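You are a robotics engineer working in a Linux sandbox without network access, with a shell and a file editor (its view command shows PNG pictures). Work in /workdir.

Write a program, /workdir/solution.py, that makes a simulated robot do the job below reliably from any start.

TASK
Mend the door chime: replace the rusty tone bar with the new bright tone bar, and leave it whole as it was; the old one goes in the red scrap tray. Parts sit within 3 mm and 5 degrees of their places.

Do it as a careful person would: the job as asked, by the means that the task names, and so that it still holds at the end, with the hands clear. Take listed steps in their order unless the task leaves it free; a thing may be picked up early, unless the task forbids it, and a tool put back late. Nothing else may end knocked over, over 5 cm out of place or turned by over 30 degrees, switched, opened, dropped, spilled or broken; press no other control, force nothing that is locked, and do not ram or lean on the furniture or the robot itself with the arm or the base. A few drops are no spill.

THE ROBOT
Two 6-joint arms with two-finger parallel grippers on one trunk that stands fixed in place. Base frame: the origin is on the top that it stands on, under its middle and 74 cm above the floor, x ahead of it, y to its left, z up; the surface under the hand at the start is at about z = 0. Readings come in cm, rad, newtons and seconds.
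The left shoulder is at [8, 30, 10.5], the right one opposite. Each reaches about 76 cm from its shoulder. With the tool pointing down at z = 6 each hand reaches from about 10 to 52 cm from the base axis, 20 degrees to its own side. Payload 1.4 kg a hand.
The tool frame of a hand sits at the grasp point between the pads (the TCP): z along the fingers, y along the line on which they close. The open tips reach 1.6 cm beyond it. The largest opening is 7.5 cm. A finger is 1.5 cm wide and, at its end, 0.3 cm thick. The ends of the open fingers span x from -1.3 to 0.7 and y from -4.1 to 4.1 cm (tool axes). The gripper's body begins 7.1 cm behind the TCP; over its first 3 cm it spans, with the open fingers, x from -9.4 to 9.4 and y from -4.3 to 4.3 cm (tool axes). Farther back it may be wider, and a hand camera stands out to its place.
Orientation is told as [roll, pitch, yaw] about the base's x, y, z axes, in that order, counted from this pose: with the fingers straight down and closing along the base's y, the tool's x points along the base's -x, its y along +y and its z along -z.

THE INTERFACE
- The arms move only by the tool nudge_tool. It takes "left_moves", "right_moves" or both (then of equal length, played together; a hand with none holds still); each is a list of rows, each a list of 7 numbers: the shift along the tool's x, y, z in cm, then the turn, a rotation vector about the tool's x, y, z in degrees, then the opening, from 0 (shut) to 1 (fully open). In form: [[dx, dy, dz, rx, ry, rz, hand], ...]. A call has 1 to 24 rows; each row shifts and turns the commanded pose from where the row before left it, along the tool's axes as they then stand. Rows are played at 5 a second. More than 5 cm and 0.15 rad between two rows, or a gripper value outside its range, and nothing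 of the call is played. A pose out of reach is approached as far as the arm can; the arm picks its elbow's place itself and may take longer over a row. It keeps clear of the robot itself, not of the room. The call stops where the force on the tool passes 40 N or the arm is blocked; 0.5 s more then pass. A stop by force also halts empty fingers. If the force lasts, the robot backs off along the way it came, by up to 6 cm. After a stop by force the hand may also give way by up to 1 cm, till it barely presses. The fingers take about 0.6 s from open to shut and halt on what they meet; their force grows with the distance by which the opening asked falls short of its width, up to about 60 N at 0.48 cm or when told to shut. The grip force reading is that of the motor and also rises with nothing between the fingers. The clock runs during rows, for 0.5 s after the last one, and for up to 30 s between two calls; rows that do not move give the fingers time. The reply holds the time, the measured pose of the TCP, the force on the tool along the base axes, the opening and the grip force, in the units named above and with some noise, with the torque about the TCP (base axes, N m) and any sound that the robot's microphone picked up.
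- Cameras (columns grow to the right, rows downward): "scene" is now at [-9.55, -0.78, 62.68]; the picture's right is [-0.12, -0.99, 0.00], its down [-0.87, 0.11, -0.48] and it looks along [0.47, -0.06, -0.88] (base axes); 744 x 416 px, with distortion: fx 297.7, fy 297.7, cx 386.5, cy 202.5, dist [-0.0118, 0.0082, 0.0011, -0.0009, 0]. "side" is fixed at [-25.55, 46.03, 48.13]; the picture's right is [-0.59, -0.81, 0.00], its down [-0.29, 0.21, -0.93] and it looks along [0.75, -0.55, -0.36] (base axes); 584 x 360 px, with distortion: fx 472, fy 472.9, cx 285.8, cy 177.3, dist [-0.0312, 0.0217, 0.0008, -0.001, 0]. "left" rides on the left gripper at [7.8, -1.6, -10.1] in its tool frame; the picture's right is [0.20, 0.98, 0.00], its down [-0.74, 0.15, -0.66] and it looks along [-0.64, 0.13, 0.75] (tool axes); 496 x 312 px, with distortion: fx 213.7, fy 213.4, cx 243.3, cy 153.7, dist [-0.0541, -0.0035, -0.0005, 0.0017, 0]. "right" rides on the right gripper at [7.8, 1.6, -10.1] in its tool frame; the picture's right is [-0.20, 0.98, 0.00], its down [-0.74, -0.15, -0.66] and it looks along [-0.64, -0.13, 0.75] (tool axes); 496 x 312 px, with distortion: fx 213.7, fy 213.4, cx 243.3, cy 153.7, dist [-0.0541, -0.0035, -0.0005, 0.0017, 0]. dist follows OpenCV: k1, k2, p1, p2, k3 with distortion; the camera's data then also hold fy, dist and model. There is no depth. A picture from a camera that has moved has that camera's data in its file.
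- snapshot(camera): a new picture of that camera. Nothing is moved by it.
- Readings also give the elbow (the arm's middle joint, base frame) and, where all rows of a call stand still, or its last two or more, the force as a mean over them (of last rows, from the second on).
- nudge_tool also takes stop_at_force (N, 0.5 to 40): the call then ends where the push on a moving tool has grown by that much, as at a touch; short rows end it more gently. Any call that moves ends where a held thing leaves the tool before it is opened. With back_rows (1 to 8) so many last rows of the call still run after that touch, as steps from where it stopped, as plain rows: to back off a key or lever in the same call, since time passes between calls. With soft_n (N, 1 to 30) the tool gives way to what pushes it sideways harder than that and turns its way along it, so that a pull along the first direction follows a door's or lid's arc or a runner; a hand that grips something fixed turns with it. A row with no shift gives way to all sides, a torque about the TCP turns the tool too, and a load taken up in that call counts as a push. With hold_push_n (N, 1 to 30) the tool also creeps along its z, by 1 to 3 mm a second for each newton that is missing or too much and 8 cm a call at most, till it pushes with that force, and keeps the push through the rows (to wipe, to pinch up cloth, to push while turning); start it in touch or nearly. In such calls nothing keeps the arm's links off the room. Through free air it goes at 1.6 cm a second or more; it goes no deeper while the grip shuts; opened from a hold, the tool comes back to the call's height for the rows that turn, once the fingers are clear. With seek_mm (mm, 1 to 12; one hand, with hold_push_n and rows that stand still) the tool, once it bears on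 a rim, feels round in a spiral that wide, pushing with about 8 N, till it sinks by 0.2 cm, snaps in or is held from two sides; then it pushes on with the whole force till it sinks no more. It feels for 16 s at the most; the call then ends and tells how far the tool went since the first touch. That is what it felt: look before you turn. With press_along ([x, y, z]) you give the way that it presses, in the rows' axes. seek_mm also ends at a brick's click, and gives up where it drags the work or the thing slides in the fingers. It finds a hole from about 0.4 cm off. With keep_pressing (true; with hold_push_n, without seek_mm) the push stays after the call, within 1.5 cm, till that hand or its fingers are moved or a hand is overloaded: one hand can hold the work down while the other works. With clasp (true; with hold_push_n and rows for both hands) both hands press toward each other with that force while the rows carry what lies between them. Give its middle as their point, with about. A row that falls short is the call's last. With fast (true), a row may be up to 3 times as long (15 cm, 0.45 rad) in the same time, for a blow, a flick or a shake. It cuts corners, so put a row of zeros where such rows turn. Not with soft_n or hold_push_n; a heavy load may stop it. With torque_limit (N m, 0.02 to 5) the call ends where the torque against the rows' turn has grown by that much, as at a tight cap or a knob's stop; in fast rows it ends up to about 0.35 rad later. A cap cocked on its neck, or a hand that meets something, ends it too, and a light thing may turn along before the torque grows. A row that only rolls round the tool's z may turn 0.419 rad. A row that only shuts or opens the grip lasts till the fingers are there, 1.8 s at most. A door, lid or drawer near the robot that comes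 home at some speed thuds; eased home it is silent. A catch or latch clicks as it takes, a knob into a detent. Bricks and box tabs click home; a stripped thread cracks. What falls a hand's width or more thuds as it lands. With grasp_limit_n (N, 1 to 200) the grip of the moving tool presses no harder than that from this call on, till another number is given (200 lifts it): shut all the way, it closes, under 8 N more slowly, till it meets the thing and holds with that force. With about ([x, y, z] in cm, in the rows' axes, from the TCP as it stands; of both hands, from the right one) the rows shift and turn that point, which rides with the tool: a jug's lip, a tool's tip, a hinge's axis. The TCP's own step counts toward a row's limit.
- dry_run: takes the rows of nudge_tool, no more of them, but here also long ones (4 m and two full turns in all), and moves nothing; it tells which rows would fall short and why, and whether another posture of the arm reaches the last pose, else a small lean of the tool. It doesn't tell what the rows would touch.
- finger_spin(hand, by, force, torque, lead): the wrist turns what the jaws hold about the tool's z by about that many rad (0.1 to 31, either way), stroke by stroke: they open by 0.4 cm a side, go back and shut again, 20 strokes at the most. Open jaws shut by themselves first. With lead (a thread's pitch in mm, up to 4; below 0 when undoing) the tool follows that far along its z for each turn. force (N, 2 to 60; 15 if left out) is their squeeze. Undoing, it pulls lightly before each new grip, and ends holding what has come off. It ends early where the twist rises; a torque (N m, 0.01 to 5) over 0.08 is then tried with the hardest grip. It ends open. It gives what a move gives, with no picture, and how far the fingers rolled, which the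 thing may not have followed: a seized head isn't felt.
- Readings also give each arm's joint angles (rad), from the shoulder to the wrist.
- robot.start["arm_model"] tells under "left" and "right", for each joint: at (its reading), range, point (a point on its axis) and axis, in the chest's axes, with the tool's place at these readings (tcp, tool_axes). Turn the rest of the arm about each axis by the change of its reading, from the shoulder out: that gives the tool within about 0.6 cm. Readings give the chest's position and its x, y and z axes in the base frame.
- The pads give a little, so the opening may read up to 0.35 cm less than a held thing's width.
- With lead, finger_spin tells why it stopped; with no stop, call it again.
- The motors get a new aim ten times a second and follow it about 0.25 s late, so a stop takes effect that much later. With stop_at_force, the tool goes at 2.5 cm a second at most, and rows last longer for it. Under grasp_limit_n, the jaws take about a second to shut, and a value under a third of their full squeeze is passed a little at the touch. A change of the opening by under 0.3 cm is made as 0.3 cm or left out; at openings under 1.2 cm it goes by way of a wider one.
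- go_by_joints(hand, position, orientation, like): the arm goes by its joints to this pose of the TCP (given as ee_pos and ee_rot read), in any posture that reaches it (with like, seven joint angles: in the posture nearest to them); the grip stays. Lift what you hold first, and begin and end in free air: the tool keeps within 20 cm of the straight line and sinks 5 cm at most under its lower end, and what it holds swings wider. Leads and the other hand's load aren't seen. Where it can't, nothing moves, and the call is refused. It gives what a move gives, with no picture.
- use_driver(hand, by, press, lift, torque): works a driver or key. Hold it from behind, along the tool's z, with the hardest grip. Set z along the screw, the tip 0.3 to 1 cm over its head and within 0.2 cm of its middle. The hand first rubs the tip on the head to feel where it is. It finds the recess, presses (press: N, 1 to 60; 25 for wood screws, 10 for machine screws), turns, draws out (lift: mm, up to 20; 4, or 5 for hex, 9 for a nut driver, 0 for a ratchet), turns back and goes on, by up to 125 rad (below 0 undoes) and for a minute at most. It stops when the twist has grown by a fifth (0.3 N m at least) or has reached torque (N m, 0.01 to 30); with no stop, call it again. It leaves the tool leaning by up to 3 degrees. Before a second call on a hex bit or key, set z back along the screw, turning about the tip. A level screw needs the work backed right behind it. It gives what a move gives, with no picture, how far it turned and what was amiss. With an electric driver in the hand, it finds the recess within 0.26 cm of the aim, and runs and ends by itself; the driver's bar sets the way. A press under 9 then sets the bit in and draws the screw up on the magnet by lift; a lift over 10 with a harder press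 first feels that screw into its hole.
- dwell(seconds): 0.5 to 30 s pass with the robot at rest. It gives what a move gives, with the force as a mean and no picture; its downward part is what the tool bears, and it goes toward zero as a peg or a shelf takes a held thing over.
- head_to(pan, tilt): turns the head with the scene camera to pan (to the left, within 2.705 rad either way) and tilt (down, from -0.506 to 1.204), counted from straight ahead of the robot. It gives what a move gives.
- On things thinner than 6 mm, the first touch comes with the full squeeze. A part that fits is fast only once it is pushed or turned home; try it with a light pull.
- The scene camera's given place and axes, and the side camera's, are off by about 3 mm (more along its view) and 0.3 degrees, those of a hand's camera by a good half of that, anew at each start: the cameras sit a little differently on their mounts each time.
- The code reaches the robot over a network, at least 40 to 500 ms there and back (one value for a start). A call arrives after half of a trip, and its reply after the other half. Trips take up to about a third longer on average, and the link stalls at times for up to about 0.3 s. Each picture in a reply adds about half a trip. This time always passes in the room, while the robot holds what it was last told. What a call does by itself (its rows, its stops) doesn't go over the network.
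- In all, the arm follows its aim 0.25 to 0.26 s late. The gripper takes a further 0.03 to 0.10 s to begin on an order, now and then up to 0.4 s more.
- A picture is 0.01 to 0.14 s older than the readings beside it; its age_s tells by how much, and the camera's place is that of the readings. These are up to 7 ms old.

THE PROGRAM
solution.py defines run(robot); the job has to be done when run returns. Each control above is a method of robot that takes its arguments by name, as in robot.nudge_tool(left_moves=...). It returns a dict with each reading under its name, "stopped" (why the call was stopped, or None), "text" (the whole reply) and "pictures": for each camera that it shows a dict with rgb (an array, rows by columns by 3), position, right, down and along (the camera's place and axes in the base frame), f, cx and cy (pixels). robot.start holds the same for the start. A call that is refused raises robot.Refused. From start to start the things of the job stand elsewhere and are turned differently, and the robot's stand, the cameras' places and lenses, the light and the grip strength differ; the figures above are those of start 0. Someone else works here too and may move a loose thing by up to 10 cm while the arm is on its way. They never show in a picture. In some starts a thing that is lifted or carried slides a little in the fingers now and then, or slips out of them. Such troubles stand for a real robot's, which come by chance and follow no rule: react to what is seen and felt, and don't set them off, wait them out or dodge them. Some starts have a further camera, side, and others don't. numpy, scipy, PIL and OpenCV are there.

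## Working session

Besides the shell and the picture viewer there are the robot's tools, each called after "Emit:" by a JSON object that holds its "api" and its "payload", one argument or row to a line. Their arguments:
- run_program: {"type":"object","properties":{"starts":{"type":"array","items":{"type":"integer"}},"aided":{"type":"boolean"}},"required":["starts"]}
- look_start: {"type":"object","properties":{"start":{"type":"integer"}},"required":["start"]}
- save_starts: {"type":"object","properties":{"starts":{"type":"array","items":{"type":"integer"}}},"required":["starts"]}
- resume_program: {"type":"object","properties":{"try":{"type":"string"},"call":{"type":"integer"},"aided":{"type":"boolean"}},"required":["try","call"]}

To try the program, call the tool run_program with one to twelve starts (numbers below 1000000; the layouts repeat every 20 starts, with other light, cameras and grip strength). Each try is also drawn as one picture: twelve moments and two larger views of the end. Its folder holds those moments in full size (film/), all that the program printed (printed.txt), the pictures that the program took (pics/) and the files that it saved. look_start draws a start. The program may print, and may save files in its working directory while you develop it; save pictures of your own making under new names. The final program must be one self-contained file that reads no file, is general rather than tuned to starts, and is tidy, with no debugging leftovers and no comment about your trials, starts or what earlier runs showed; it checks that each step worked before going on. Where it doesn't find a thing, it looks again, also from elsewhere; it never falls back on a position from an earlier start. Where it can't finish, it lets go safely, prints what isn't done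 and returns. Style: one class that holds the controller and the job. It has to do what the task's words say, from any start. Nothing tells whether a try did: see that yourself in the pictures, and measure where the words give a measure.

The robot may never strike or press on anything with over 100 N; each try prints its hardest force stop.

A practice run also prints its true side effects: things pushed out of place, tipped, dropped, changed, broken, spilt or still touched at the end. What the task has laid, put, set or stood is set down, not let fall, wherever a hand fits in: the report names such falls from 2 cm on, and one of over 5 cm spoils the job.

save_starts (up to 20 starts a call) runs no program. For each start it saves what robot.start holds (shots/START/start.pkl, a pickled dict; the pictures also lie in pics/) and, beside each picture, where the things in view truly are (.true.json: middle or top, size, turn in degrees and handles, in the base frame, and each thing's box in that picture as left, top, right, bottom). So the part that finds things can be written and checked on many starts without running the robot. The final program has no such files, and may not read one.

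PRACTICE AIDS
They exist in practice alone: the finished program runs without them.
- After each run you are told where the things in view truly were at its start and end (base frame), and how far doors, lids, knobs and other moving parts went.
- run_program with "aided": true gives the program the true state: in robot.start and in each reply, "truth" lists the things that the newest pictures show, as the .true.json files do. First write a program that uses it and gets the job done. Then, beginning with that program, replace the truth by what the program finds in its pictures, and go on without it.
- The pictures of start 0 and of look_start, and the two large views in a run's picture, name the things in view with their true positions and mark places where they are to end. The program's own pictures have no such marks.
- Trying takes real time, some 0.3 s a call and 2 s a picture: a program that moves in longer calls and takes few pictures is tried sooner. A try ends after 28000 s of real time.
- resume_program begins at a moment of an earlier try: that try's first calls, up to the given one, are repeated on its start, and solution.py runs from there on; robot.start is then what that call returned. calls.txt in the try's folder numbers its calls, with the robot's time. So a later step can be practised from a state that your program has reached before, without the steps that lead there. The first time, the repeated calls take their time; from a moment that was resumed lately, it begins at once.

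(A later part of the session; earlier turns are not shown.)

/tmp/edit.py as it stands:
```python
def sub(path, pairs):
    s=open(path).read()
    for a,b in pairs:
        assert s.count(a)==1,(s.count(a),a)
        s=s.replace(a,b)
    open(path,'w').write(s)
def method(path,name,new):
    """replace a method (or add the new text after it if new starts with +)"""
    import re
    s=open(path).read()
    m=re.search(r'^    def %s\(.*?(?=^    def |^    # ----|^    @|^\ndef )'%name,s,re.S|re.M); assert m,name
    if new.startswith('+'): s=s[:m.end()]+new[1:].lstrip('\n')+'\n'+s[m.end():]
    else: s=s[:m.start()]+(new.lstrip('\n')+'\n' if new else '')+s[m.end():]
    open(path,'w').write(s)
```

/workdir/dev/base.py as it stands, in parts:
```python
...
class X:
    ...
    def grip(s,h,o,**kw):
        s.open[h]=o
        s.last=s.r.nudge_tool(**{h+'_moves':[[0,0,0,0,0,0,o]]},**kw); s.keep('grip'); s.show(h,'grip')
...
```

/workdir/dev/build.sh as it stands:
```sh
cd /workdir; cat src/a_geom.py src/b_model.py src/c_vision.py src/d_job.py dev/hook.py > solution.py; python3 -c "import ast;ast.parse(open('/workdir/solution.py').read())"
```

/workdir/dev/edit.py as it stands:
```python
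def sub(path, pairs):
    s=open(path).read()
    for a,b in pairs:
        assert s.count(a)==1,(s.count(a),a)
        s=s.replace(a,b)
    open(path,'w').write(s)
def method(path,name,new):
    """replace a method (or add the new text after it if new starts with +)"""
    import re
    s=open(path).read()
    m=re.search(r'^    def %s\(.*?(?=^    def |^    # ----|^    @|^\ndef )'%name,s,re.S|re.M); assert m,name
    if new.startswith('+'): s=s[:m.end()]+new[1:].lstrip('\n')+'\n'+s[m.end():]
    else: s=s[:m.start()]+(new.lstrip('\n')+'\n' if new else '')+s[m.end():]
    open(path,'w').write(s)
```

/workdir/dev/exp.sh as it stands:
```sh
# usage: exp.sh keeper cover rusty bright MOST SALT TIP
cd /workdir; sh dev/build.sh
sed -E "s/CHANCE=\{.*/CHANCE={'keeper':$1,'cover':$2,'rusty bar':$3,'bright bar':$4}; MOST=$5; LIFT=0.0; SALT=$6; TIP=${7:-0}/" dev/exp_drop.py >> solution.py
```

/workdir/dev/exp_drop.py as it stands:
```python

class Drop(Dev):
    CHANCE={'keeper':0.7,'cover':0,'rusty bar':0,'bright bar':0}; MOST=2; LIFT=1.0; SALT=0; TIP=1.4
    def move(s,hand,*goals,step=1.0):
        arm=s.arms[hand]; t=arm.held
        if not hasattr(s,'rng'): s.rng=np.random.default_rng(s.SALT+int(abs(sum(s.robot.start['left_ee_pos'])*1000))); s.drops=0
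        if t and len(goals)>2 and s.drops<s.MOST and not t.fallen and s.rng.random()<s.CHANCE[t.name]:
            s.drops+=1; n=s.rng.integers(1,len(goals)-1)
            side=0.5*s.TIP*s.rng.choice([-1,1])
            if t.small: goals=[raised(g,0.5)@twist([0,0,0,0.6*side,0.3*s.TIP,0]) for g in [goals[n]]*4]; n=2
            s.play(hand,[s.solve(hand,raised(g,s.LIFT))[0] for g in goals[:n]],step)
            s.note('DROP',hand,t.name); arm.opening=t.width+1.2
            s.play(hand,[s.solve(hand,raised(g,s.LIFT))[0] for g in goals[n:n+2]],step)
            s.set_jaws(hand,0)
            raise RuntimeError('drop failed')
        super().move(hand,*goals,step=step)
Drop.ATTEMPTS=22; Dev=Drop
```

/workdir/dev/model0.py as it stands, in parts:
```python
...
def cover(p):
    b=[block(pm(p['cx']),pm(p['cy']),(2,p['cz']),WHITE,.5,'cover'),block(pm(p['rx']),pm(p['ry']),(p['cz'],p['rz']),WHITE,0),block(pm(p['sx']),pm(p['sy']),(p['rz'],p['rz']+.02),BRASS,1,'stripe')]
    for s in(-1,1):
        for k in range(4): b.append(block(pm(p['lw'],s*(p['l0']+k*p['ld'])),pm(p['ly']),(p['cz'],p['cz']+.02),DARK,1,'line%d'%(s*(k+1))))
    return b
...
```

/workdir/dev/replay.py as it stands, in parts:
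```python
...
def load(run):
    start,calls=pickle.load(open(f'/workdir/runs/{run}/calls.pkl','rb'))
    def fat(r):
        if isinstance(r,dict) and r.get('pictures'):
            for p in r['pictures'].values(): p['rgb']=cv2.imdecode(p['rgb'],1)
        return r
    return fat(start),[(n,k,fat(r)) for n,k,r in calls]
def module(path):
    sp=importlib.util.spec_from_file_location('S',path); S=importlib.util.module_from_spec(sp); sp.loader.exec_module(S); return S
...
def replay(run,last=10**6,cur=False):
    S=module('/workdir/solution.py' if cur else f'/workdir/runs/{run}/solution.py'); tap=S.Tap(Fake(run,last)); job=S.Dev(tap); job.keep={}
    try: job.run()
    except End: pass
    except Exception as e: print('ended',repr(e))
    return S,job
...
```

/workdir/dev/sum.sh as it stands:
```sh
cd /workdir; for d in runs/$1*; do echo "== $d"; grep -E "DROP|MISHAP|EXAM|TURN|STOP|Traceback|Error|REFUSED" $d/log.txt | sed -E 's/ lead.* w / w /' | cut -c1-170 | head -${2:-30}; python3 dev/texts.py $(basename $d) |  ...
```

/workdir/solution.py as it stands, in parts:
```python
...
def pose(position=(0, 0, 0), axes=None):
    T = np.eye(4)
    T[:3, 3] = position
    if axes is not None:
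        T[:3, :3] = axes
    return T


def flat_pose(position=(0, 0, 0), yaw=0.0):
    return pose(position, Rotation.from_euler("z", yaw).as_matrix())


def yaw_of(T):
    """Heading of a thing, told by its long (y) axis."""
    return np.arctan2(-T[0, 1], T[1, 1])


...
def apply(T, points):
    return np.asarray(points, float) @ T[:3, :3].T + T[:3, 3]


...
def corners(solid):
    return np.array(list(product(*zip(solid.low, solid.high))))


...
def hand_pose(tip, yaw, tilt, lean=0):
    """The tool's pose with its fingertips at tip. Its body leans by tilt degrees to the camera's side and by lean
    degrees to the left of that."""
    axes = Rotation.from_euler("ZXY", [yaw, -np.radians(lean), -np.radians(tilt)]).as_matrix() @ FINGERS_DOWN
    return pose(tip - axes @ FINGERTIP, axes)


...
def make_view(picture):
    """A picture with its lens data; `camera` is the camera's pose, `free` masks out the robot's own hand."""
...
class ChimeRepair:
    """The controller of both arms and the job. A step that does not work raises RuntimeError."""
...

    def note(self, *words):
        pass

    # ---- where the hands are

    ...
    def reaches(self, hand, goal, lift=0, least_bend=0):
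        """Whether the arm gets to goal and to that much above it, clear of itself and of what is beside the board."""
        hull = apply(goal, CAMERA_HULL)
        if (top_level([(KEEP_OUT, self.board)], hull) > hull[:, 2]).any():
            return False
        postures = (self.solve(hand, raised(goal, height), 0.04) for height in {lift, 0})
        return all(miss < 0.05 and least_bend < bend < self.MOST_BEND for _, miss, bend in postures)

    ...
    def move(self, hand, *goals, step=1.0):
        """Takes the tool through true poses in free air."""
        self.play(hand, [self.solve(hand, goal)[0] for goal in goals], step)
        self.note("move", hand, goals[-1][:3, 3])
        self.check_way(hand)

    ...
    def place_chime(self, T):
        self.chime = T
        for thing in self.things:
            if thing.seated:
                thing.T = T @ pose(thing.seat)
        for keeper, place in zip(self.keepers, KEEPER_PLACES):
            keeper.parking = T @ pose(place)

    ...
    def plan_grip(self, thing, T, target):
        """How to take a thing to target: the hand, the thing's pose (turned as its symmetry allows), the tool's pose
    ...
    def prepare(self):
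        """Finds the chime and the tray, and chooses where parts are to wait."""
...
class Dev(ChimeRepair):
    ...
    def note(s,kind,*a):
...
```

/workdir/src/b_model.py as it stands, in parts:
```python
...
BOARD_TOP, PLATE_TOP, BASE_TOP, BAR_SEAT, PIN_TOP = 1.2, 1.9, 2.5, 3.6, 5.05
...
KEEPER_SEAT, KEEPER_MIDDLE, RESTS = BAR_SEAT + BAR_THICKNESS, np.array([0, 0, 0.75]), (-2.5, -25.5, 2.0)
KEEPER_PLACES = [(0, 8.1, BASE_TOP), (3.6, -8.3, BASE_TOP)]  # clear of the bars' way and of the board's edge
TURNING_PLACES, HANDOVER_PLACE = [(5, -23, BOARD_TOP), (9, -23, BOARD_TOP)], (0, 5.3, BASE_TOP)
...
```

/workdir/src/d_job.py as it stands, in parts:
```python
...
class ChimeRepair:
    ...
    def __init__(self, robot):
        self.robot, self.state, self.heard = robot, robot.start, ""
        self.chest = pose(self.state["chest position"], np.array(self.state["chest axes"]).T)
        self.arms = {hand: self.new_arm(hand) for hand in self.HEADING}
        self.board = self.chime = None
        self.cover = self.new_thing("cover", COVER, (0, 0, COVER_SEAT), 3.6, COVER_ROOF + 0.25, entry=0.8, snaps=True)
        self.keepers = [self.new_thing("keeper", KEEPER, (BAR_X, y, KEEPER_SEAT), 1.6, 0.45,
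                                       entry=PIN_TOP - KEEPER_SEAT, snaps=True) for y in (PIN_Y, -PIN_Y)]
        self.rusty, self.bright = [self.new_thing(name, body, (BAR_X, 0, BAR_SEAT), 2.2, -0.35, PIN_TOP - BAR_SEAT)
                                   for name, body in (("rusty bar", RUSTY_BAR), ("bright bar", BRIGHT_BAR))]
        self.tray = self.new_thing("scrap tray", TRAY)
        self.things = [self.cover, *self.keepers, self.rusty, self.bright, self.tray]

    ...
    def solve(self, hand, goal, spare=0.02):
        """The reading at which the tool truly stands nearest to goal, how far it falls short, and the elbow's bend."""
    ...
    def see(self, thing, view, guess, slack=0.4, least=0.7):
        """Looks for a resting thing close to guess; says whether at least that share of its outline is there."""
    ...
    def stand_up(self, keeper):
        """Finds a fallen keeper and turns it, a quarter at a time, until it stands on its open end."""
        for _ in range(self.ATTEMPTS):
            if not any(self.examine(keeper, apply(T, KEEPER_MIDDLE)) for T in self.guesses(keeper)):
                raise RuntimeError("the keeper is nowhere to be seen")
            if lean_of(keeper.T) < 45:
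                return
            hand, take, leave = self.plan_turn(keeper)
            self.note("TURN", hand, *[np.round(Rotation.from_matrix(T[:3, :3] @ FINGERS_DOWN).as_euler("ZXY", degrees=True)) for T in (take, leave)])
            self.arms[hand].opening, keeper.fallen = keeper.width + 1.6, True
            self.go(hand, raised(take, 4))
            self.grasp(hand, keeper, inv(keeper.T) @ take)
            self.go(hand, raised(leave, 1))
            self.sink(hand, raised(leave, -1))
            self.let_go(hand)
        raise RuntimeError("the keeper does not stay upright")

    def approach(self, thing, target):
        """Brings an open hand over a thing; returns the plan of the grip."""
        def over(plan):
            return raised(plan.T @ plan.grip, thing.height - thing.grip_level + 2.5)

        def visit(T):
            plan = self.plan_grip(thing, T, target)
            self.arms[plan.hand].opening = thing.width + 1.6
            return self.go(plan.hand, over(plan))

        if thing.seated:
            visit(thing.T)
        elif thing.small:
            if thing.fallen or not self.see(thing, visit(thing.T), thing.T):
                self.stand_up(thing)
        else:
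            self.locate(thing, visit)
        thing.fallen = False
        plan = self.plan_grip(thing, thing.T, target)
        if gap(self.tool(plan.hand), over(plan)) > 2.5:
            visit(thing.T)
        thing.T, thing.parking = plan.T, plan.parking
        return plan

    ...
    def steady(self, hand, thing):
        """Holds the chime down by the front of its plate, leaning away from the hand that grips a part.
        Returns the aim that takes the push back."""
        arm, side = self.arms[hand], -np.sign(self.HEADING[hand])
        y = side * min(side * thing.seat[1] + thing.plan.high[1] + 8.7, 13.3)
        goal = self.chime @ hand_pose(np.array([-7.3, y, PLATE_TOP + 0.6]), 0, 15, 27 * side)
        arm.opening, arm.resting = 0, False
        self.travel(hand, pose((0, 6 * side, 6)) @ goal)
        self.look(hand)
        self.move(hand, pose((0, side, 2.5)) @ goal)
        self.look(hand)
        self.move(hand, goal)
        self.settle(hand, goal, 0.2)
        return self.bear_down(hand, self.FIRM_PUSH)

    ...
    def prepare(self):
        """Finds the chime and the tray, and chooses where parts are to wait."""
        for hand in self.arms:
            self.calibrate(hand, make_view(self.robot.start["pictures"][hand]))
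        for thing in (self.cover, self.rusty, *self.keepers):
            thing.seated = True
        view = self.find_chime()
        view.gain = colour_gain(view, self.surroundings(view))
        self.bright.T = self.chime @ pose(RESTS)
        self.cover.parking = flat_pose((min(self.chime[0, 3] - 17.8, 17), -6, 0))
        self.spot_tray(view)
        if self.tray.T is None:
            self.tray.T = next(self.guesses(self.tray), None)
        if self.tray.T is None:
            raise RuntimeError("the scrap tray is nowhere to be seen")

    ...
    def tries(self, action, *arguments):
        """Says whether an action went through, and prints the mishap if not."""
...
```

View /tmp/a.png

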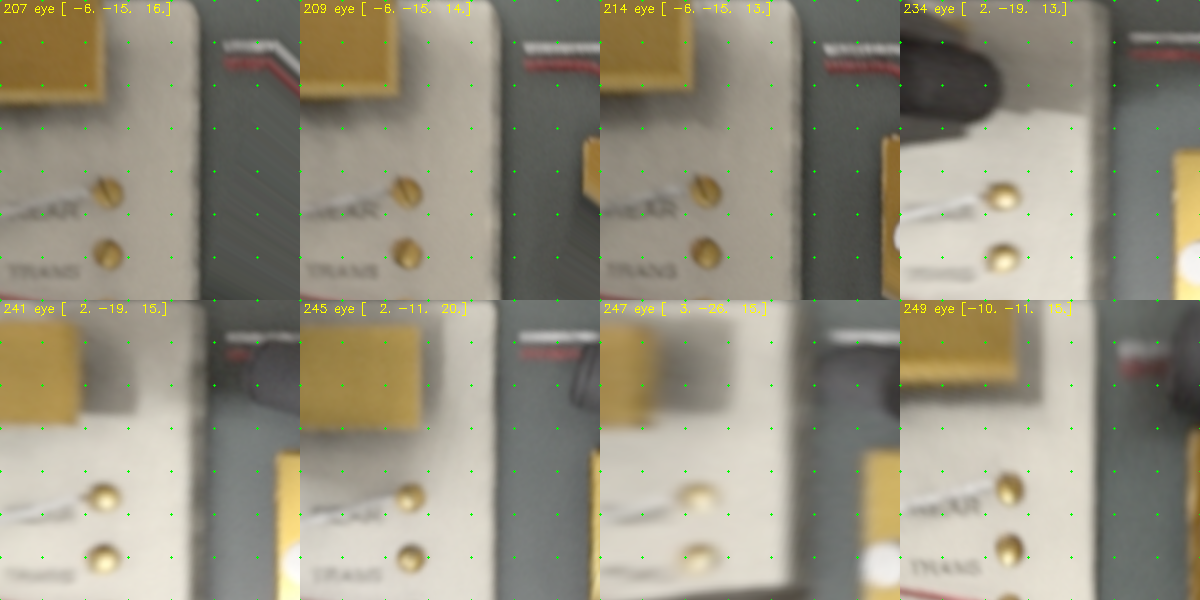

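```bash
cd /workdir && sed -i 's/(3.6, -8.3, BASE_TOP)\]/(1, -16.5, BOARD_TOP)]/' src/b_model.py && grep -n KEEPER_PLACES src/b_model.py; for r in 34 22 26 48; do echo "== $r"; grep -E "DROP|MISHAP|EXAM|TURN|STOP|REFUSED" runs/034_start$r/log.txt | sed -E 's/ lead.* w / w /' | awk '{l[NR]=$0} END{for(i=1;i<=NR;i++) if(l[i]~/MISHAP/ && l[i]!~/not where/ || l[i]~/DROP/){ if(l[i]!~/DROP/ && l[i-1]!~/DROP/){print "   " l[i-2]; print "   " l[i-1]}; print l[i]} }' | cut -c1-130; done
```

```text
37:KEEPER_PLACES = [(0, 8.1, BASE_TOP), (1, -16.5, BOARD_TOP)]  # clear of the bars' way and of the board's edge
== 34
 56  76.8 DROP r tip [-1.01 6.94 5.25] w 1.50 thing [-1.07 6.95 4.58][-10.9 5.4 4.2] keeper
 58  78.9 MISHAP the keeper slipped out of the fingers
 80 110.5 DROP r tip [0.80 7.62 5.92] w 1.36 thing [0.95 7.48 5.53][-20.2 -20.8 -3.2] keeper
 82 112.4 MISHAP the keeper slipped out of the fingers
   724 983.3 EXAMINED [  5.48 -22.68   1.85] [-0.  0.  1.] [[1.0, 0.25], [1.0, 0.14], [1.0, 0.17]]
   764   STOP stopped in row 2 (left hand): the held thing left the tool; the commanded pose is now the measured one
764 1031.4 MISHAP the rusty bar slipped out of the fingers
   764   STOP stopped in row 2 (left hand): the held thing left the tool; the commanded pose is now the measured one
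   764 1031.4 MISHAP the rusty bar slipped out of the fingers
843 1124.7 MISHAP the fingers missed the keeper
== 22
 96 142.2 DROP r tip [1.70 -7.37 7.27] w 1.48 thing [1.90 -7.58 6.72][-20.6 -20.0 -6.7] keeper
 98 144.4 MISHAP the keeper slipped out of the fingers
117 177.4 DROP r tip [3.70 -9.19 6.96] w 1.34 thing [3.91 -9.09 6.41][-22.9 -17.9 -12.8] keeper
119 179.5 MISHAP the keeper slipped out of the fingers
   251 441.6 EXAMINED [  3.04 -11.98   3.02] [ 0.38  0.92 -0.  ] [[0.45, 0.0], [0.73, 0.16], [0.82, 0.0]]
   251 441.6 TURN right [67.  0. 25.] [ 70.   0. -35.]
263 461.9 MISHAP the fingers did not get down beside the keeper
   525 860.1 TURN right [ 94.   0. -35.] [80.  0. 35.]
   540   STOP stopped in row 11 (right hand): the held thing left the tool; the commanded pose is now the measured one
540 886.1 MISHAP the keeper slipped out of the fingers
   1432 2197.5 EXAMINED [  5.17 -22.65   1.89] [0.   0.01 1.  ] [[1.0, 0.29], [1.0, 0.06]]
   1442   STOP stopped in row 15 (right hand): the held thing left the tool; the commanded pose is now the measured one
1442 2214.4 MISHAP the keeper slipped out of the fingers
   1515 2334.7 EXAMINED [  5.14 -22.64   1.98] [ 0.   -0.01 -1.  ] [[1.0, -0.61], [0.88, -0.35]]
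   1515 2334.7 TURN right [101.   0.  35.] [ 80.  -0. -35.]
1523 2349.8 MISHAP the fingers did not get down beside the keeper
== 26
 56  78.6 DROP r tip [0.57 7.24 5.65] w 1.51 thing [0.75 7.05 5.15][-20.3 -19.5 -6.9] keeper
 58  81.0 MISHAP the keeper slipped out of the fingers
 79 114.4 DROP r tip [-0.95 7.12 4.76] w 1.37 thing [-1.01 7.07 4.42][-11.5 9.4 1.3] keeper
 81 116.5 MISHAP the keeper slipped out of the fingers
   620 912.8 TURN right [-1.  0.  5.] [80.  0.  5.]
   632   STOP stopped in row 6 (right hand): the held thing left the tool; the commanded pose is now the measured one
632 931.6 MISHAP the keeper slipped out of the fingers
   1050 1536.6 EXAMINED [  4.42 -12.38   2.78] [0.08 1.   0.  ] [[0.87, 0.0], [0.92, 0.26], [0.87, 0.0]]
   1050 1536.6 TURN right [85.  0. 25.] [ 80.  -0. -35.]
1062 1555.3 MISHAP the fingers did not get down beside the keeper
   1456 2205.8 TURN right [ 92.   0. -35.] [80.  0. 35.]
   1477   STOP stopped in row 14 (right hand): the held thing left the tool; the commanded pose is now the measured one
1477 2236.1 MISHAP the keeper slipped out of the fingers
== 48
 87 108.0 DROP r tip [1.33 -8.34 6.09] w 1.49 thing [1.28 -8.35 5.61][-14.7 5.3 5.8] keeper
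 89 110.2 MISHAP the keeper slipped out of the fingers
108 140.7 DROP r tip [3.71 -9.10 6.87] w 1.34 thing [3.89 -8.99 6.38][-21.4 -19.4 -8.6] keeper
110 142.7 MISHAP the keeper slipped out of the fingers
   535 781.0 EXAMINED [  5.27 -23.09   1.89] [-0.1   0.99  0.01] [[0.97, 0.0], [1.0, 0.22], [1.0, 0.0]]
   535 781.0 TURN right [96.  0. 35.] [ 90.   0. -35.]
544 796.2 MISHAP the fingers did not get down beside the keeper
   640 940.3 TURN right [ 85.   0. -35.] [90.  0. 35.]
   666 979.5 EXAMINED [  5.19 -22.82   1.91] [0.   0.01 1.  ] [[1.0, 0.32], [1.0, 0.13], [1.0, 0.09]]
759 1085.8 MISHAP the fingers missed the keeper
   666 979.5 EXAMINED [  5.19 -22.82   1.91] [0.   0.01 1.  ] [[1.0, 0.32], [1.0, 0.13], [1.0, 0.09]]
   759 1085.8 MISHAP the fingers missed the keeper
770 1096.3 MISHAP the fingers missed the keeper
```

```bash
cd /workdir && awk '$1>=672 && $1<=684 || $1>=749 && $1<=782' runs/034_start48/log.txt | grep -v -E " look | sink " | sed -E 's/ lead \[[^]]*\]//' | cut -c1-135 | head -48
```

```text
674 992.2 gripped r tip [5.24 -22.62 1.53] F [1.8 0.2 0.9] w 1.34 
675 992.2 see keeper sc 1.00 sup 11 at [5.22 -22.82 1.20][0.0 0.0 -0.0] x [0.01 -0.06 -0.00][0.0 0.0 0.0]
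676 996.3 move r tip [3.78 -7.84 4.24] F [2.1 0.7 4.4] w 1.31 thing [3.79 -8.05 3.87][0.2 -0.9 0.5] off [0.15 0.24 0.67]
677 996.3 see keeper sc 0.57 sup 5 at [3.81 -8.11 4.14][0.2 -0.9 0.4] x [0.00 0.01 0.29][0.0 0.0 0.0]
683 1003.1 move r tip [3.71 -7.82 6.10] F [-0.2 0.1 -1.1] w 2.72 off [-0.03 0.12 -0.47]
684 1003.1 see keeper sc 0.73 sup 29 at [3.84 -8.64 2.50][-0.0 -0.0 0.4] x [-0.01 -0.46 -0.00][-0.0 -0.0 -0.0]
749 1076.8 move r tip [3.59 -8.47 6.43] F [0.3 -0.2 -0.4] w 3.30 off [-0.25 0.17 -0.10]
750 1076.8 see keeper sc 0.81 sup 31 at [3.86 -8.62 2.50][-0.0 -0.0 0.4] x [0.02 0.02 -0.00][-0.0 -0.0 0.0]
751 1078.6 move r tip [3.74 -8.42 4.08] F [1.7 0.0 -0.2] w 3.30 off [-0.12 0.22 -0.38]
752 1078.6 see keeper sc 0.66 sup 24 at [3.88 -8.62 2.50][-0.0 -0.0 -0.0] x [0.02 0.00 0.00][-0.0 -0.0 -0.0]
754 1081.0 settled r tip [3.95 -8.67 4.38] F [-0.9 -1.3 0.7] w 2.70 off [0.07 -0.06 -0.09]
759 1085.8 gripped r tip [3.90 -8.53 3.12] F [1.0 -0.6 1.0] w 2.18 
759 1085.8 MISHAP the fingers missed the keeper
761 1088.2 move r tip [3.86 -8.46 6.33] F [0.4 0.1 -0.1] w 3.26 off [-0.04 0.09 -0.78]
762 1089.2 move r tip [3.84 -8.38 6.19] F [1.5 1.1 0.5] w 3.26 off [-0.03 0.25 -0.41]
763 1089.2 see keeper sc 0.77 sup 29 at [3.89 -8.64 2.50][-0.0 -0.0 -0.0] x [0.01 -0.02 -0.00][-0.0 -0.0 -0.0]
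764 1090.9 move r tip [3.75 -8.67 4.20] F [-1.1 -1.2 -0.4] w 3.26 off [-0.15 -0.04 -0.23]
765 1090.9 see keeper sc 0.69 sup 26 at [3.88 -8.52 2.50][-0.0 -0.0 0.0] x [-0.01 0.12 -0.00][-0.0 -0.0 0.0]
766 1092.0 settled r tip [4.02 -8.47 4.46] F [-0.5 -0.9 0.1] w 2.67 off [0.12 0.04 0.03]
770 1096.3 gripped r tip [3.88 -8.57 2.92] F [0.6 -0.2 0.0] w 2.18 
770 1096.3 MISHAP the fingers missed the keeper
772 1098.7 move r tip [3.69 -8.52 6.20] F [-2.7 -0.9 -2.0] w 3.26 off [-0.16 -0.03 -0.72]
773 1101.4 move r tip [3.77 -8.29 6.32] F [0.5 -0.4 0.0] w 3.26 off [-0.10 0.23 -0.36]
774 1101.4 see keeper sc 0.37 sup 14 at [4.08 -8.65 2.50][-0.0 -0.0 -0.0] x [0.20 -0.13 -0.00][-0.0 -0.0 -0.0]
775 1104.2 move r tip [3.64 -5.40 6.99] F [-0.3 -0.9 -0.1] w 7.50 off [-0.24 0.12 -0.21]
776 1104.2 see keeper sc 0.67 sup 27 at [3.85 -8.66 2.50][0.0 -0.0 0.6] x [-0.03 -0.14 -0.00][0.0 -0.0 0.4]
776 1104.2 see keeper sc 0.63 sup 25 at [3.16 -8.75 3.25][-3.8 89.9 3.8] x [0.02 -0.17 0.00][0.0 -0.0 4.6]
776 1104.2 see keeper sc 0.88 sup 37 at [3.83 -9.37 3.26][-67.4 70.5 67.4] x [-0.07 -0.10 0.01][-0.0 0.0 42.3]
776 1104.2 see keeper sc 0.90 sup 38 at [3.85 -9.37 3.27][-68.6 69.7 68.6] x [-0.11 0.02 0.02][0.0 0.0 -1.1]
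776 1104.2 see keeper sc 0.90 sup 38 at [3.89 -9.37 3.27][-70.1 68.7 70.1] x [-0.05 0.12 0.02][0.0 0.0 -44.1]
776 1104.2 see keeper sc 0.34 sup 13 at [7.91 -9.46 1.91][-0.0 -0.0 3.4] x [0.27 0.79 0.01][-0.0 -0.0 3.2]
776 1104.2 see keeper sc 0.45 sup 18 at [6.45 -10.99 2.65][-8.5 89.7 8.5] x [-0.46 -0.61 -0.00][0.0 -0.0 10.6]
776 1104.2 see keeper sc 0.41 sup 16 at [7.45 -10.12 2.66][-41.9 82.7 41.9] x [0.70 0.33 0.01][-0.0 -0.0 8.5]
776 1104.2 see keeper sc 0.56 sup 22 at [7.34 -11.50 2.65][-69.9 68.9 69.9] x [-0.49 0.31 -0.00][-0.0 0.0 0.6]
776 1104.2 see keeper sc 0.41 sup 16 at [8.47 -9.94 2.66][-105.5 36.1 105.5] x [0.38 -0.72 0.01][0.0 -0.0 7.0]
776 1104.2 see keeper sc 0.42 sup 15 at [7.41 -2.85 1.90][-0.0 0.0 0.7] x [0.30 -0.10 0.00][-0.0 0.0 0.5]
776 1104.2 see keeper sc 0.37 sup 14 at [6.44 -2.59 2.65][-3.6 89.9 3.6] x [0.07 0.22 0.00][0.0 -0.0 4.3]
776 1104.2 see keeper sc 0.40 sup 15 at [6.48 -3.66 2.64][-28.5 86.7 28.5] x [-0.35 -0.30 -0.01][0.0 0.0 -8.8]
776 1104.2 see keeper sc 0.38 sup 14 at [7.30 -3.47 2.65][-68.9 69.5 68.9] x [0.03 -0.19 0.00][-0.0 -0.0 -0.7]
776 1104.2 see keeper sc 0.42 sup 16 at [7.46 -3.40 2.65][-95.6 47.5 95.6] x [0.05 0.11 -0.00][-0.0 -0.0 -8.1]
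776 1104.2 see keeper sc 0.51 sup 15 at [6.26 -6.21 1.90][0.0 0.0 -0.9] x [-0.12 -0.20 -0.00][0.0 0.0 -1.1]
776 1104.2 see keeper sc 0.51 sup 14 at [5.68 -5.80 2.65][14.7 89.1 -14.7] x [0.02 -0.01 -0.00][-0.0 -0.0 -19.0]
776 1104.2 see keeper sc 0.48 sup 13 at [5.38 -6.71 2.65][-32.6 85.6 32.6] x [-0.45 0.17 -0.00][0.0 -0.0 -3.5]
776 1104.2 see keeper sc 0.59 sup 20 at [6.76 -7.01 2.65][-69.2 69.3 69.2] x [-0.25 -0.39 -0.00][0.0 -0.0 -0.3]
776 1104.2 see keeper sc 0.56 sup 14 at [6.96 -6.32 2.65][-114.7 23.3 114.7] x [0.06 0.07 0.00][-0.0 0.0 21.8]
776 1104.2 see keeper sc 0.34 sup 13 at [8.18 -8.52 1.90][-0.0 -0.0 0.2] x [0.30 -0.26 0.00][-0.0 -0.0 -0.1]
776 1104.2 see keeper sc 0.29 sup 12 at [7.24 -8.18 2.65][-7.1 89.8 7.1] x [0.10 0.18 0.00][-0.0 0.0 8.8]
776 1104.2 see keeper sc 0.40 sup 16 at [7.32 -8.54 2.65][-31.7 85.9 31.7] x [0.15 0.14 0.00][-0.0 -0.0 -4.7]
```

```bash
cd /workdir && python3 - <<'E'
import sys; sys.path.insert(0,'dev')
from edit import *
sub('src/d_job.py',[
('        self.robot, self.state, self.heard = robot, robot.start, ""\n','        self.robot, self.state, self.heard, self.mishaps = robot, robot.start, "", 0\n'),
("            if thing.fallen or not self.see(thing, visit(thing.T), thing.T):","            if thing.fallen or self.mishaps or not self.see(thing, visit(thing.T), thing.T):"),
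('''        for _ in range(self.ATTEMPTS):
            if self.tries(step, *things):
''','''        for mishaps in range(self.ATTEMPTS):
            self.mishaps = mishaps
            if self.tries(step, *things):
''')])
E
sed -i 's/^Drop.ATTEMPTS=22; Dev=Drop/Dev=Drop/' dev/exp_drop.py; sh dev/exp.sh 0.5 0 0 0 2 13 1.0
```

```text
(no output)
```

Emit:
{"api": "run_program", "payload": {
  "starts": [22,26,48,40]
}}

```text
start 22: the program ran to its end; ended at 693 s after 516 calls; force stops 0; side effects: none; picture: runs/035_start22/film.png
truly, at the start (base frame, cm): bright tone bar middle [31.9, -43.5, 2.2], turned -90.0 degrees; chime cover middle [34.4, -18.0, 4.8], turned -90.0 degrees; red scrap tray top [32.4, 8.0, 1.5], turned -90.0 degrees; chime test plate middle [34.4, -18.0, 3.1], turned -90.0 degrees; chime repair board middle [38.4, -18.0, 1.0], turned -90.0 degrees; red scrap tray middle [32.4, 8.0, 2.7], turned -90.0 degrees; door chime leaflet middle [62.3, -18.0, 13.3], turned -90.0 degrees; orange crew t-shirt middle [44.1, -66.1, 4.6], its own corners (two of the hem, then the upper outer ends) [[48.4, -56.3, 0.2], [46.5, -59.5, 0.2], [40.1, -56.5, 3.1], [41.5, -56.6, 0.4]], the middle of its top edge [42.0, -72.0, 7.9], 12% lying open
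truly, at the end (base frame, cm): brass tone bar middle [38.4, -18.0, 3.8], turned -90.0 degrees; bright tone bar middle [30.4, -18.0, 3.8], turned -90.0 degrees; rubber keeper middle [38.4, -14.0, 4.7], turned -90.0 degrees; rubber keeper middle [38.4, -22.0, 4.7], turned -90.0 degrees; rubber keeper middle [30.4, -22.0, 4.7], turned -158.0 degrees; chime cover middle [34.4, -18.0, 4.8], turned -90.0 degrees; rusty tone bar middle [32.4, 7.8, 1.8], turned -90.0 degrees; red scrap tray top [32.4, 8.0, 1.5], turned -90.0 degrees; chime test plate middle [34.4, -18.0, 3.1], turned -90.0 degrees; orange crew t-shirt middle [44.1, -66.1, 4.6], its own corners (two of the hem, then the upper outer ends) [[48.4, -56.3, 0.2], [46.5, -59.5, 0.2], [40.1, -56.5, 3.1], [41.5, -56.6, 0.4]], the middle of its top edge [42.0, -72.0, 7.9], 12% lying open; chime repair board middle [38.4, -18.0, 1.0], turned -90.0 degrees; red scrap tray middle [32.4, 8.0, 2.7], turned -90.0 degrees; door chime leaflet middle [62.3, -18.0, 13.3], turned -90.0 degrees
The keeper slipped out of the fingers.
The keeper slipped out of the fingers.
The keeper slipped out of the fingers.
The chime is mended.

start 26: the program ran to its end; ended at 459 s after 349 calls; force stops 0; side effects: none; picture: runs/035_start26/film.png
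truly, at the start (base frame, cm): bright tone bar middle [31.9, -38.5, 2.2], turned -90.0 degrees; chime cover middle [34.4, -13.0, 4.8], turned -90.0 degrees; red scrap tray top [32.4, 13.0, 1.5], turned -90.0 degrees; chime test plate middle [34.4, -13.0, 3.1], turned -90.0 degrees; chime repair board middle [38.4, -13.0, 1.0], turned -90.0 degrees; red scrap tray middle [32.4, 13.0, 2.7], turned -90.0 degrees; door chime leaflet middle [63.0, -12.0, 13.3], turned -92.0 degrees; orange crew t-shirt middle [44.1, -61.1, 4.6], its own corners (two of the hem, then the upper outer ends) [[48.4, -51.3, 0.2], [46.5, -54.5, 0.2], [40.1, -51.5, 3.1], [41.5, -51.6, 0.4]], the middle of its top edge [42.0, -67.0, 7.9], 12% lying open
truly, at the end (base frame, cm): brass tone bar middle [38.4, -13.0, 3.8], turned -90.0 degrees; bright tone bar middle [30.5, -12.9, 3.8], turned -90.0 degrees; rubber keeper middle [38.4, -9.0, 4.7], turned -90.0 degrees; rubber keeper middle [38.4, -17.0, 4.7], turned -90.0 degrees; rubber keeper middle [30.4, -17.0, 4.7], turned -106.0 degrees; chime cover middle [34.4, -13.0, 4.8], turned -90.0 degrees; rusty tone bar middle [32.4, 12.8, 1.8], turned -90.0 degrees; red scrap tray top [32.4, 13.0, 1.5], turned -90.0 degrees; orange crew t-shirt middle [44.1, -61.1, 4.6], its own corners (two of the hem, then the upper outer ends) [[48.4, -51.3, 0.2], [46.5, -54.5, 0.2], [40.1, -51.5, 3.1], [41.5, -51.6, 0.4]], the middle of its top edge [42.0, -67.0, 7.9], 12% lying open; red scrap tray middle [32.4, 13.0, 2.7], turned -90.0 degrees; chime test plate middle [34.4, -13.0, 3.1], turned -90.0 degrees; chime repair board middle [38.4, -13.0, 1.0], turned -90.0 degrees; door chime leaflet middle [63.0, -12.0, 13.3], turned -92.0 degrees
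The keeper slipped out of the fingers.
The keeper slipped out of the fingers.
The chime is mended.

start 48: the program ran to its end; ended at 535 s after 435 calls; force stops 0; side effects: none; picture: runs/035_start48/film.png
truly, at the start (base frame, cm): bright tone bar middle [36.9, -28.5, 2.2], turned -90.0 degrees; chime cover middle [39.4, -3.0, 4.8], turned -90.0 degrees; red scrap tray top [37.4, 23.0, 1.5], turned -90.0 degrees; red scrap tray middle [37.4, 23.0, 2.7], turned -90.0 degrees; orange crew t-shirt middle [49.1, -51.1, 4.6], its own corners (two of the hem, then the upper outer ends) [[53.4, -41.3, 0.2], [51.5, -44.5, 0.2], [45.1, -41.5, 3.1], [46.5, -41.6, 0.4]], the middle of its top edge [47.0, -57.0, 7.9], 12% lying open; chime test plate middle [39.4, -3.0, 3.1], turned -90.0 degrees; chime repair board middle [43.4, -3.0, 1.0], turned -90.0 degrees; door chime leaflet middle [67.7, -1.0, 13.3], turned -89.0 degrees
truly, at the end (base frame, cm): bright tone bar middle [35.5, -3.0, 3.8], turned -90.0 degrees; rubber keeper middle [35.4, 1.0, 4.7], turned -92.0 degrees; chime cover middle [39.4, -3.0, 4.8], turned -90.0 degrees; rusty tone bar middle [37.4, 23.3, 1.8], turned -90.0 degrees; red scrap tray top [37.4, 23.0, 1.5], turned -90.0 degrees; orange crew t-shirt middle [49.1, -51.1, 4.6], its own corners (two of the hem, then the upper outer ends) [[53.4, -41.3, 0.2], [51.5, -44.5, 0.2], [45.1, -41.5, 3.1], [46.5, -41.6, 0.4]], the middle of its top edge [47.0, -57.0, 7.9], 12% lying open; red scrap tray middle [37.4, 23.0, 2.7], turned -90.0 degrees; chime test plate middle [39.4, -3.0, 3.1], turned -90.0 degrees; chime repair board middle [43.4, -3.0, 1.0], turned -90.0 degrees
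The keeper slipped out of the fingers.
The fingers did not get down beside the keeper.
The keeper slipped out of the fingers.
The chime is mended.

start 40: the program ran to its end; ended at 712 s after 465 calls; force stops 0; side effects: none; picture: runs/035_start40/film.png
truly, at the start (base frame, cm): bright tone bar middle [36.9, -38.5, 2.2], turned -90.0 degrees; chime cover middle [39.4, -13.0, 4.8], turned -90.0 degrees; red scrap tray top [37.4, 13.0, 1.5], turned -90.0 degrees; chime test plate middle [39.4, -13.0, 3.1], turned -90.0 degrees; red scrap tray middle [37.4, 13.0, 2.7], turned -90.0 degrees; chime repair board middle [43.4, -13.0, 1.0], turned -90.0 degrees; door chime leaflet middle [67.9, -13.4, 13.3], turned -88.0 degrees; orange crew t-shirt middle [49.1, -61.1, 4.6], its own corners (two of the hem, then the upper outer ends) [[53.4, -51.3, 0.2], [51.5, -54.5, 0.2], [45.1, -51.5, 3.1], [46.5, -51.6, 0.4]], the middle of its top edge [47.0, -67.0, 7.9], 12% lying open
truly, at the end (base frame, cm): brass tone bar middle [43.4, -13.1, 3.8], turned -89.0 degrees; bright tone bar middle [35.4, -13.0, 3.8], turned -90.0 degrees; rubber keeper middle [43.4, -9.0, 4.7], turned -90.0 degrees; rubber keeper middle [43.4, -17.0, 4.7], turned -90.0 degrees; rubber keeper middle [35.4, -17.0, 4.7], turned -90.0 degrees; chime cover middle [39.4, -13.0, 4.8], turned -89.0 degrees; rusty tone bar middle [37.2, 12.5, 1.8], turned -90.0 degrees; red scrap tray top [37.4, 13.0, 1.5], turned -90.0 degrees; orange crew t-shirt middle [49.1, -61.1, 4.6], its own corners (two of the hem, then the upper outer ends) [[53.4, -51.3, 0.2], [51.5, -54.5, 0.2], [45.1, -51.5, 3.1], [46.5, -51.6, 0.4]], the middle of its top edge [47.0, -67.0, 7.9],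 12% lying open; red scrap tray middle [37.4, 13.0, 2.7], turned -90.0 degrees; chime test plate middle [39.4, -13.0, 3.1], turned -90.0 degrees; chime repair board middle [43.4, -13.0, 1.0], turned -90.0 degrees
The keeper slipped out of the fingers.
The keeper slipped out of the fingers.
The chime is mended.
```

```bash
cd /workdir && cat > dev/final.py <<'E'
"""Builds solution.py from src/ without the development notes."""
import re,ast
s=''.join(open(f'/workdir/src/{n}.py').read() for n in ('a_geom','b_model','c_vision','d_job'))
s=s.replace('''    def note(self, *words):
        pass

''','')
s=''.join(l for l in s.splitlines(True) if not l.strip().startswith('self.note('))
assert 'note' not in s
ast.parse(s)
open('/workdir/solution.py','w').write(s)
print(len(s.splitlines()),'lines; too long:',[i+1 for i,l in enumerate(s.splitlines()) if len(l)>120])
names=set(re.findall(r'[A-Za-z_]\w*',s)); import collections; c=collections.Counter(re.findall(r'[A-Za-z_]\w*',s))
t=ast.parse(s); defined=set()
for n in ast.walk(t):
    if isinstance(n,(ast.FunctionDef,ast.ClassDef)): defined.add(n.name)
    if isinstance(n,ast.Name) and isinstance(n.ctx,ast.Store): defined.add(n.id)
    if isinstance(n,ast.arg): defined.add(n.arg)
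print('used once:',[d for d in defined if c[d]==1])
for f in ast.walk(t):
    if isinstance(f,ast.FunctionDef):
        st={n.id for n in ast.walk(f) if isinstance(n,ast.Name) and isinstance(n.ctx,ast.Store)}|{a.arg for a in f.args.args}
        ld={n.id for n in ast.walk(f) if isinstance(n,ast.Name) and isinstance(n.ctx,ast.Load)}
        if st-ld-{'_','self'}: print('unused in',f.name,st-ld-{'_','self'})
E
python3 dev/final.py
cat > dev/t14.py <<'E'
import sys,pickle,json,time; sys.path.insert(0,'/workdir/dev')
from replay import *
S=module('/workdir/solution.py')
class R:
    class Refused(Exception): pass
r=R(); r.start=pickle.load(open('/workdir/shots/0/start.pkl','rb'))
for x,y,yaw in [(29.4,-13,0),(29.4,-3,0),(29.4,-23,0),(34.4,-23,0),(39.4,-18,0),(39.4,-23,0),(44.4,-13,0),(44.4,-3,0),(34.4,-3,0),(34.4,7,0),(39.4,7,0),(37,-13,15),(37,-13,-15),(37,-8,30),(37,-8,-30)]:
    j=S.ChimeRepair(r)
    def find(): 
        j.board=S.flat_pose((x,y,0),np.radians(yaw)); j.place_chime(j.board); return S.make_view(r.start['pictures']['scene'])
    j.find_chime=find; j.spot_tray=lambda v: setattr(j.tray,'T',j.board@S.pose((-2,26,1.2))); j.prepare()
    C=j.chime; out=[x,y,yaw]
    for th,tg in((j.cover,j.cover.parking),(j.keepers[0],j.keepers[0].parking),(j.keepers[1],j.keepers[1].parking),(j.rusty,C@S.pose((-2,26,1.5))),(j.bright,C@S.pose(j.bright.seat))):
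        try:
            p=j.plan_grip(th,th.T,tg); out.append('%s%d/%d%s'%(p.hand[0],round(np.degrees(np.arccos(-p.grip[2,2]))),round(np.degrees(S.yaw_of(p.T))),'' if p.direct else '*'))
        except RuntimeError as e: out.append('X')
        th.T=tg
    near=S.apply(S.inv(C)@j.cover.parking,S.corners(j.cover.plan))[:,0].max()
    st=[j.reaches(h,C@S.hand_pose(np.array([-7.3,sd*13.3,2.5]),0,15,27*sd)) for h,sd in(('left',1),('right',-1))]
    print(*out,'cover edge %.1f'%near,st)
E
python3 dev/t14.py
```

```text
1515 lines; too long: []
used once: ['__init__']
29.4 -13 0 r5/0 r20/0 r20/0 r15/0 r10/0 cover edge -11.4 [False, False]
29.4 -3 0 r5/0 r20/0 r20/0 l5/0 r5/0* cover edge -11.4 [False, False]
29.4 -23 0 r5/0 r20/0 X r5/0 r5/180 cover edge -11.4 [True, False]
34.4 -23 0 r5/0 r20/0 r20/0 r5/0 r5/180 cover edge -11.4 [True, True]
39.4 -18 0 r5/0 r20/0 r20/0 r20/0 r5/0 cover edge -16.0 [True, True]
39.4 -23 0 r5/0 r20/0 r20/0 r10/0 r5/0 cover edge -16.0 [True, True]
44.4 -13 0 r5/0 r20/0 r20/0 l35/0 r5/0 cover edge -21.0 [True, True]
44.4 -3 0 r25/0 r30/0 r20/0 l20/0 r5/0 cover edge -21.0 [True, True]
34.4 -3 0 r5/0 r20/0 r20/0 l5/0 r5/0 cover edge -11.4 [False, False]
34.4 7 0 r20/0 r30/0 r20/0 l5/0 r10/0 cover edge -11.4 [False, False]
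39.4 7 0 l5/0 l20/0 r20/0 l5/0 r15/0 cover edge -16.0 [True, True]
37 -13 15 r5/15 r20/15 r20/15 r15/15 r5/15 cover edge -8.7 [True, True]
37 -13 -15 r5/-15 r20/-15 r20/-15 r35/-15 r5/-15 cover edge -12.4 [True, False]
37 -8 30 r5/30 r20/30 r20/30 r10/30 r5/30 cover edge -5.8 [False, True]
37 -8 -30 r5/-30 r20/-30 X l10/-30 X cover edge -7.8 [True, False]
```

```bash
cd /workdir && python3 - <<'E'
import sys; sys.path.insert(0,'dev')
from edit import *
sub('src/d_job.py',[
('''        goal = self.chime @ hand_pose(np.array([-7.3, y, PLATE_TOP + 0.6]), 0, 15, 27 * side)
''','''        tip = np.array([-7.3, y, PLATE_TOP + 0.6])
        goals = [self.chime @ hand_pose(tip, 0, tilt, 27 * side) for tilt in (15, 5, -5)]
        goal = next((goal for goal in goals if self.reaches(hand, goal)), goals[0])
'''),
('''        self.cover.parking = flat_pose((min(self.chime[0, 3] - 17.8, 17), -6, 0))
''','''        in_front, yaw = apply(self.board, (-17.8, 0, 0)), yaw_of(self.board)
        self.cover.parking = flat_pose((min(in_front[0] + (in_front[1] + 6) * np.tan(yaw), 17), -6, 0), yaw)
''')])
sub('dev/t14.py',[("st=[j.reaches(h,C@S.hand_pose(np.array([-7.3,sd*13.3,2.5]),0,15,27*sd)) for h,sd in(('left',1),('right',-1))]",
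"st=[' '.join('%.2f/%.2f'%j.solve(h,C@S.hand_pose(np.array([-7.3,sd*y,2.5]),0,t,27*sd),0.04)[1:] for t in (15,5,-5)) for h,sd,y in(('left',1,13.3),('left',1,5.5))]"),
("in [(29.4,-13,0),","in [(34.4,-13,0),(34.4,-18,0),(39.4,-3,0),(39.4,-13,0),(29.4,-13,0),")])
E
python3 dev/final.py; python3 dev/t14.py
```

```text
1518 lines; too long: []
used once: ['__init__']
34.4 -13 0 r5/0 r20/0 r20/0 r20/0 r5/0 cover edge -11.4 ['0.00/2.22 0.00/2.08 0.00/1.92', '0.00/1.97 0.00/1.83 0.00/1.67']
34.4 -18 0 r5/0 r20/0 r20/0 r10/0 r5/0 cover edge -11.4 ['0.00/2.07 0.00/1.93 0.00/1.77', '0.00/1.77 0.00/1.63 0.00/1.46']
39.4 -3 0 r10/0 r20/0 r20/0 l5/0 r5/0 cover edge -16.0 ['0.00/2.25 0.00/2.07 0.00/1.88', '0.00/2.11 0.00/1.94 0.00/1.75']
39.4 -13 0 r5/0 r20/0 r20/0 r30/0 r5/0 cover edge -16.0 ['0.00/2.06 0.00/1.89 0.00/1.70', '0.00/1.82 0.00/1.65 0.00/1.45']
29.4 -13 0 r5/0 r20/0 r20/0 r15/0 r10/0 cover edge -11.4 ['0.00/2.34 0.00/2.23 0.00/2.10', '0.00/2.09 0.00/1.98 0.00/1.85']
29.4 -3 0 r5/0 r20/0 r20/0 l5/0 r5/0* cover edge -11.4 ['0.00/2.56 0.00/2.43 0.00/2.29', '0.00/2.40 0.00/2.29 0.00/2.15']
29.4 -23 0 r5/0 r20/0 X r5/0 r5/180 cover edge -11.4 ['0.00/2.00 0.00/1.90 0.00/1.77', '0.00/1.65 0.00/1.54 0.00/1.40']
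34.4 -23 0 r5/0 r20/0 r20/0 r5/0 r5/180 cover edge -11.4 ['0.00/1.88 0.00/1.75 0.00/1.59', '0.00/1.53 0.00/1.38 0.00/1.19']
39.4 -18 0 r5/0 r20/0 r20/0 r20/0 r5/0 cover edge -16.0 ['0.00/1.91 0.00/1.75 0.00/1.55', '0.00/1.62 0.00/1.44 0.00/1.22']
39.4 -23 0 r5/0 r20/0 r20/0 r10/0 r5/0 cover edge -16.0 ['0.00/1.73 0.00/1.56 0.00/1.36', '0.00/1.36 0.00/1.17 0.00/0.89']
44.4 -13 0 r5/0 r20/0 r20/0 l35/0 r5/0 cover edge -21.0 ['0.00/1.87 0.00/1.67 0.00/1.44', '0.00/1.63 0.00/1.42 0.00/1.16']
44.4 -3 0 r25/0 r30/0 r20/0 l20/0 r5/0 cover edge -21.0 ['0.00/2.06 0.00/1.85 0.00/1.63', '0.00/1.93 0.00/1.72 0.00/1.49']
34.4 -3 0 r5/0 r20/0 r20/0 l5/0 r5/0 cover edge -11.4 ['0.00/2.42 0.00/2.27 0.00/2.10', '0.00/2.27 0.00/2.13 0.00/1.97']
34.4 7 0 r20/0 r30/0 r20/0 l5/0 r10/0 cover edge -11.4 ['0.00/2.46 0.00/2.30 0.00/2.14', '0.00/2.44 0.00/2.29 0.00/2.12']
39.4 7 0 l5/0 l20/0 r20/0 l5/0 r15/0 cover edge -16.0 ['0.00/2.29 0.00/2.11 0.00/1.92', '0.00/2.27 0.00/2.09 0.00/1.90']
37 -13 15 r5/15 r20/15 r20/15 r15/15 r5/15 cover edge -11.4 ['0.00/2.21 0.00/2.13 0.00/2.03', '0.00/1.89 0.00/1.82 0.00/1.72']
37 -13 -15 r5/-15 r20/-15 r20/-15 r35/-15 r5/-15 cover edge -14.7 ['0.00/1.94 0.00/1.72 0.00/1.47', '0.00/1.80 0.00/1.58 0.00/1.32']
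37 -8 30 r5/30 r20/30 r20/30 r10/30 r5/30 cover edge -11.4 ['0.00/2.32 0.00/2.31 0.00/2.28', '0.00/2.00 0.00/2.00 0.00/1.97']
37 -8 -30 r5/-30 r20/-30 X l10/-30 X cover edge -11.9 ['0.00/1.71 0.00/1.45 0.00/1.14', '0.00/1.76 0.00/1.50 0.00/1.19']
```

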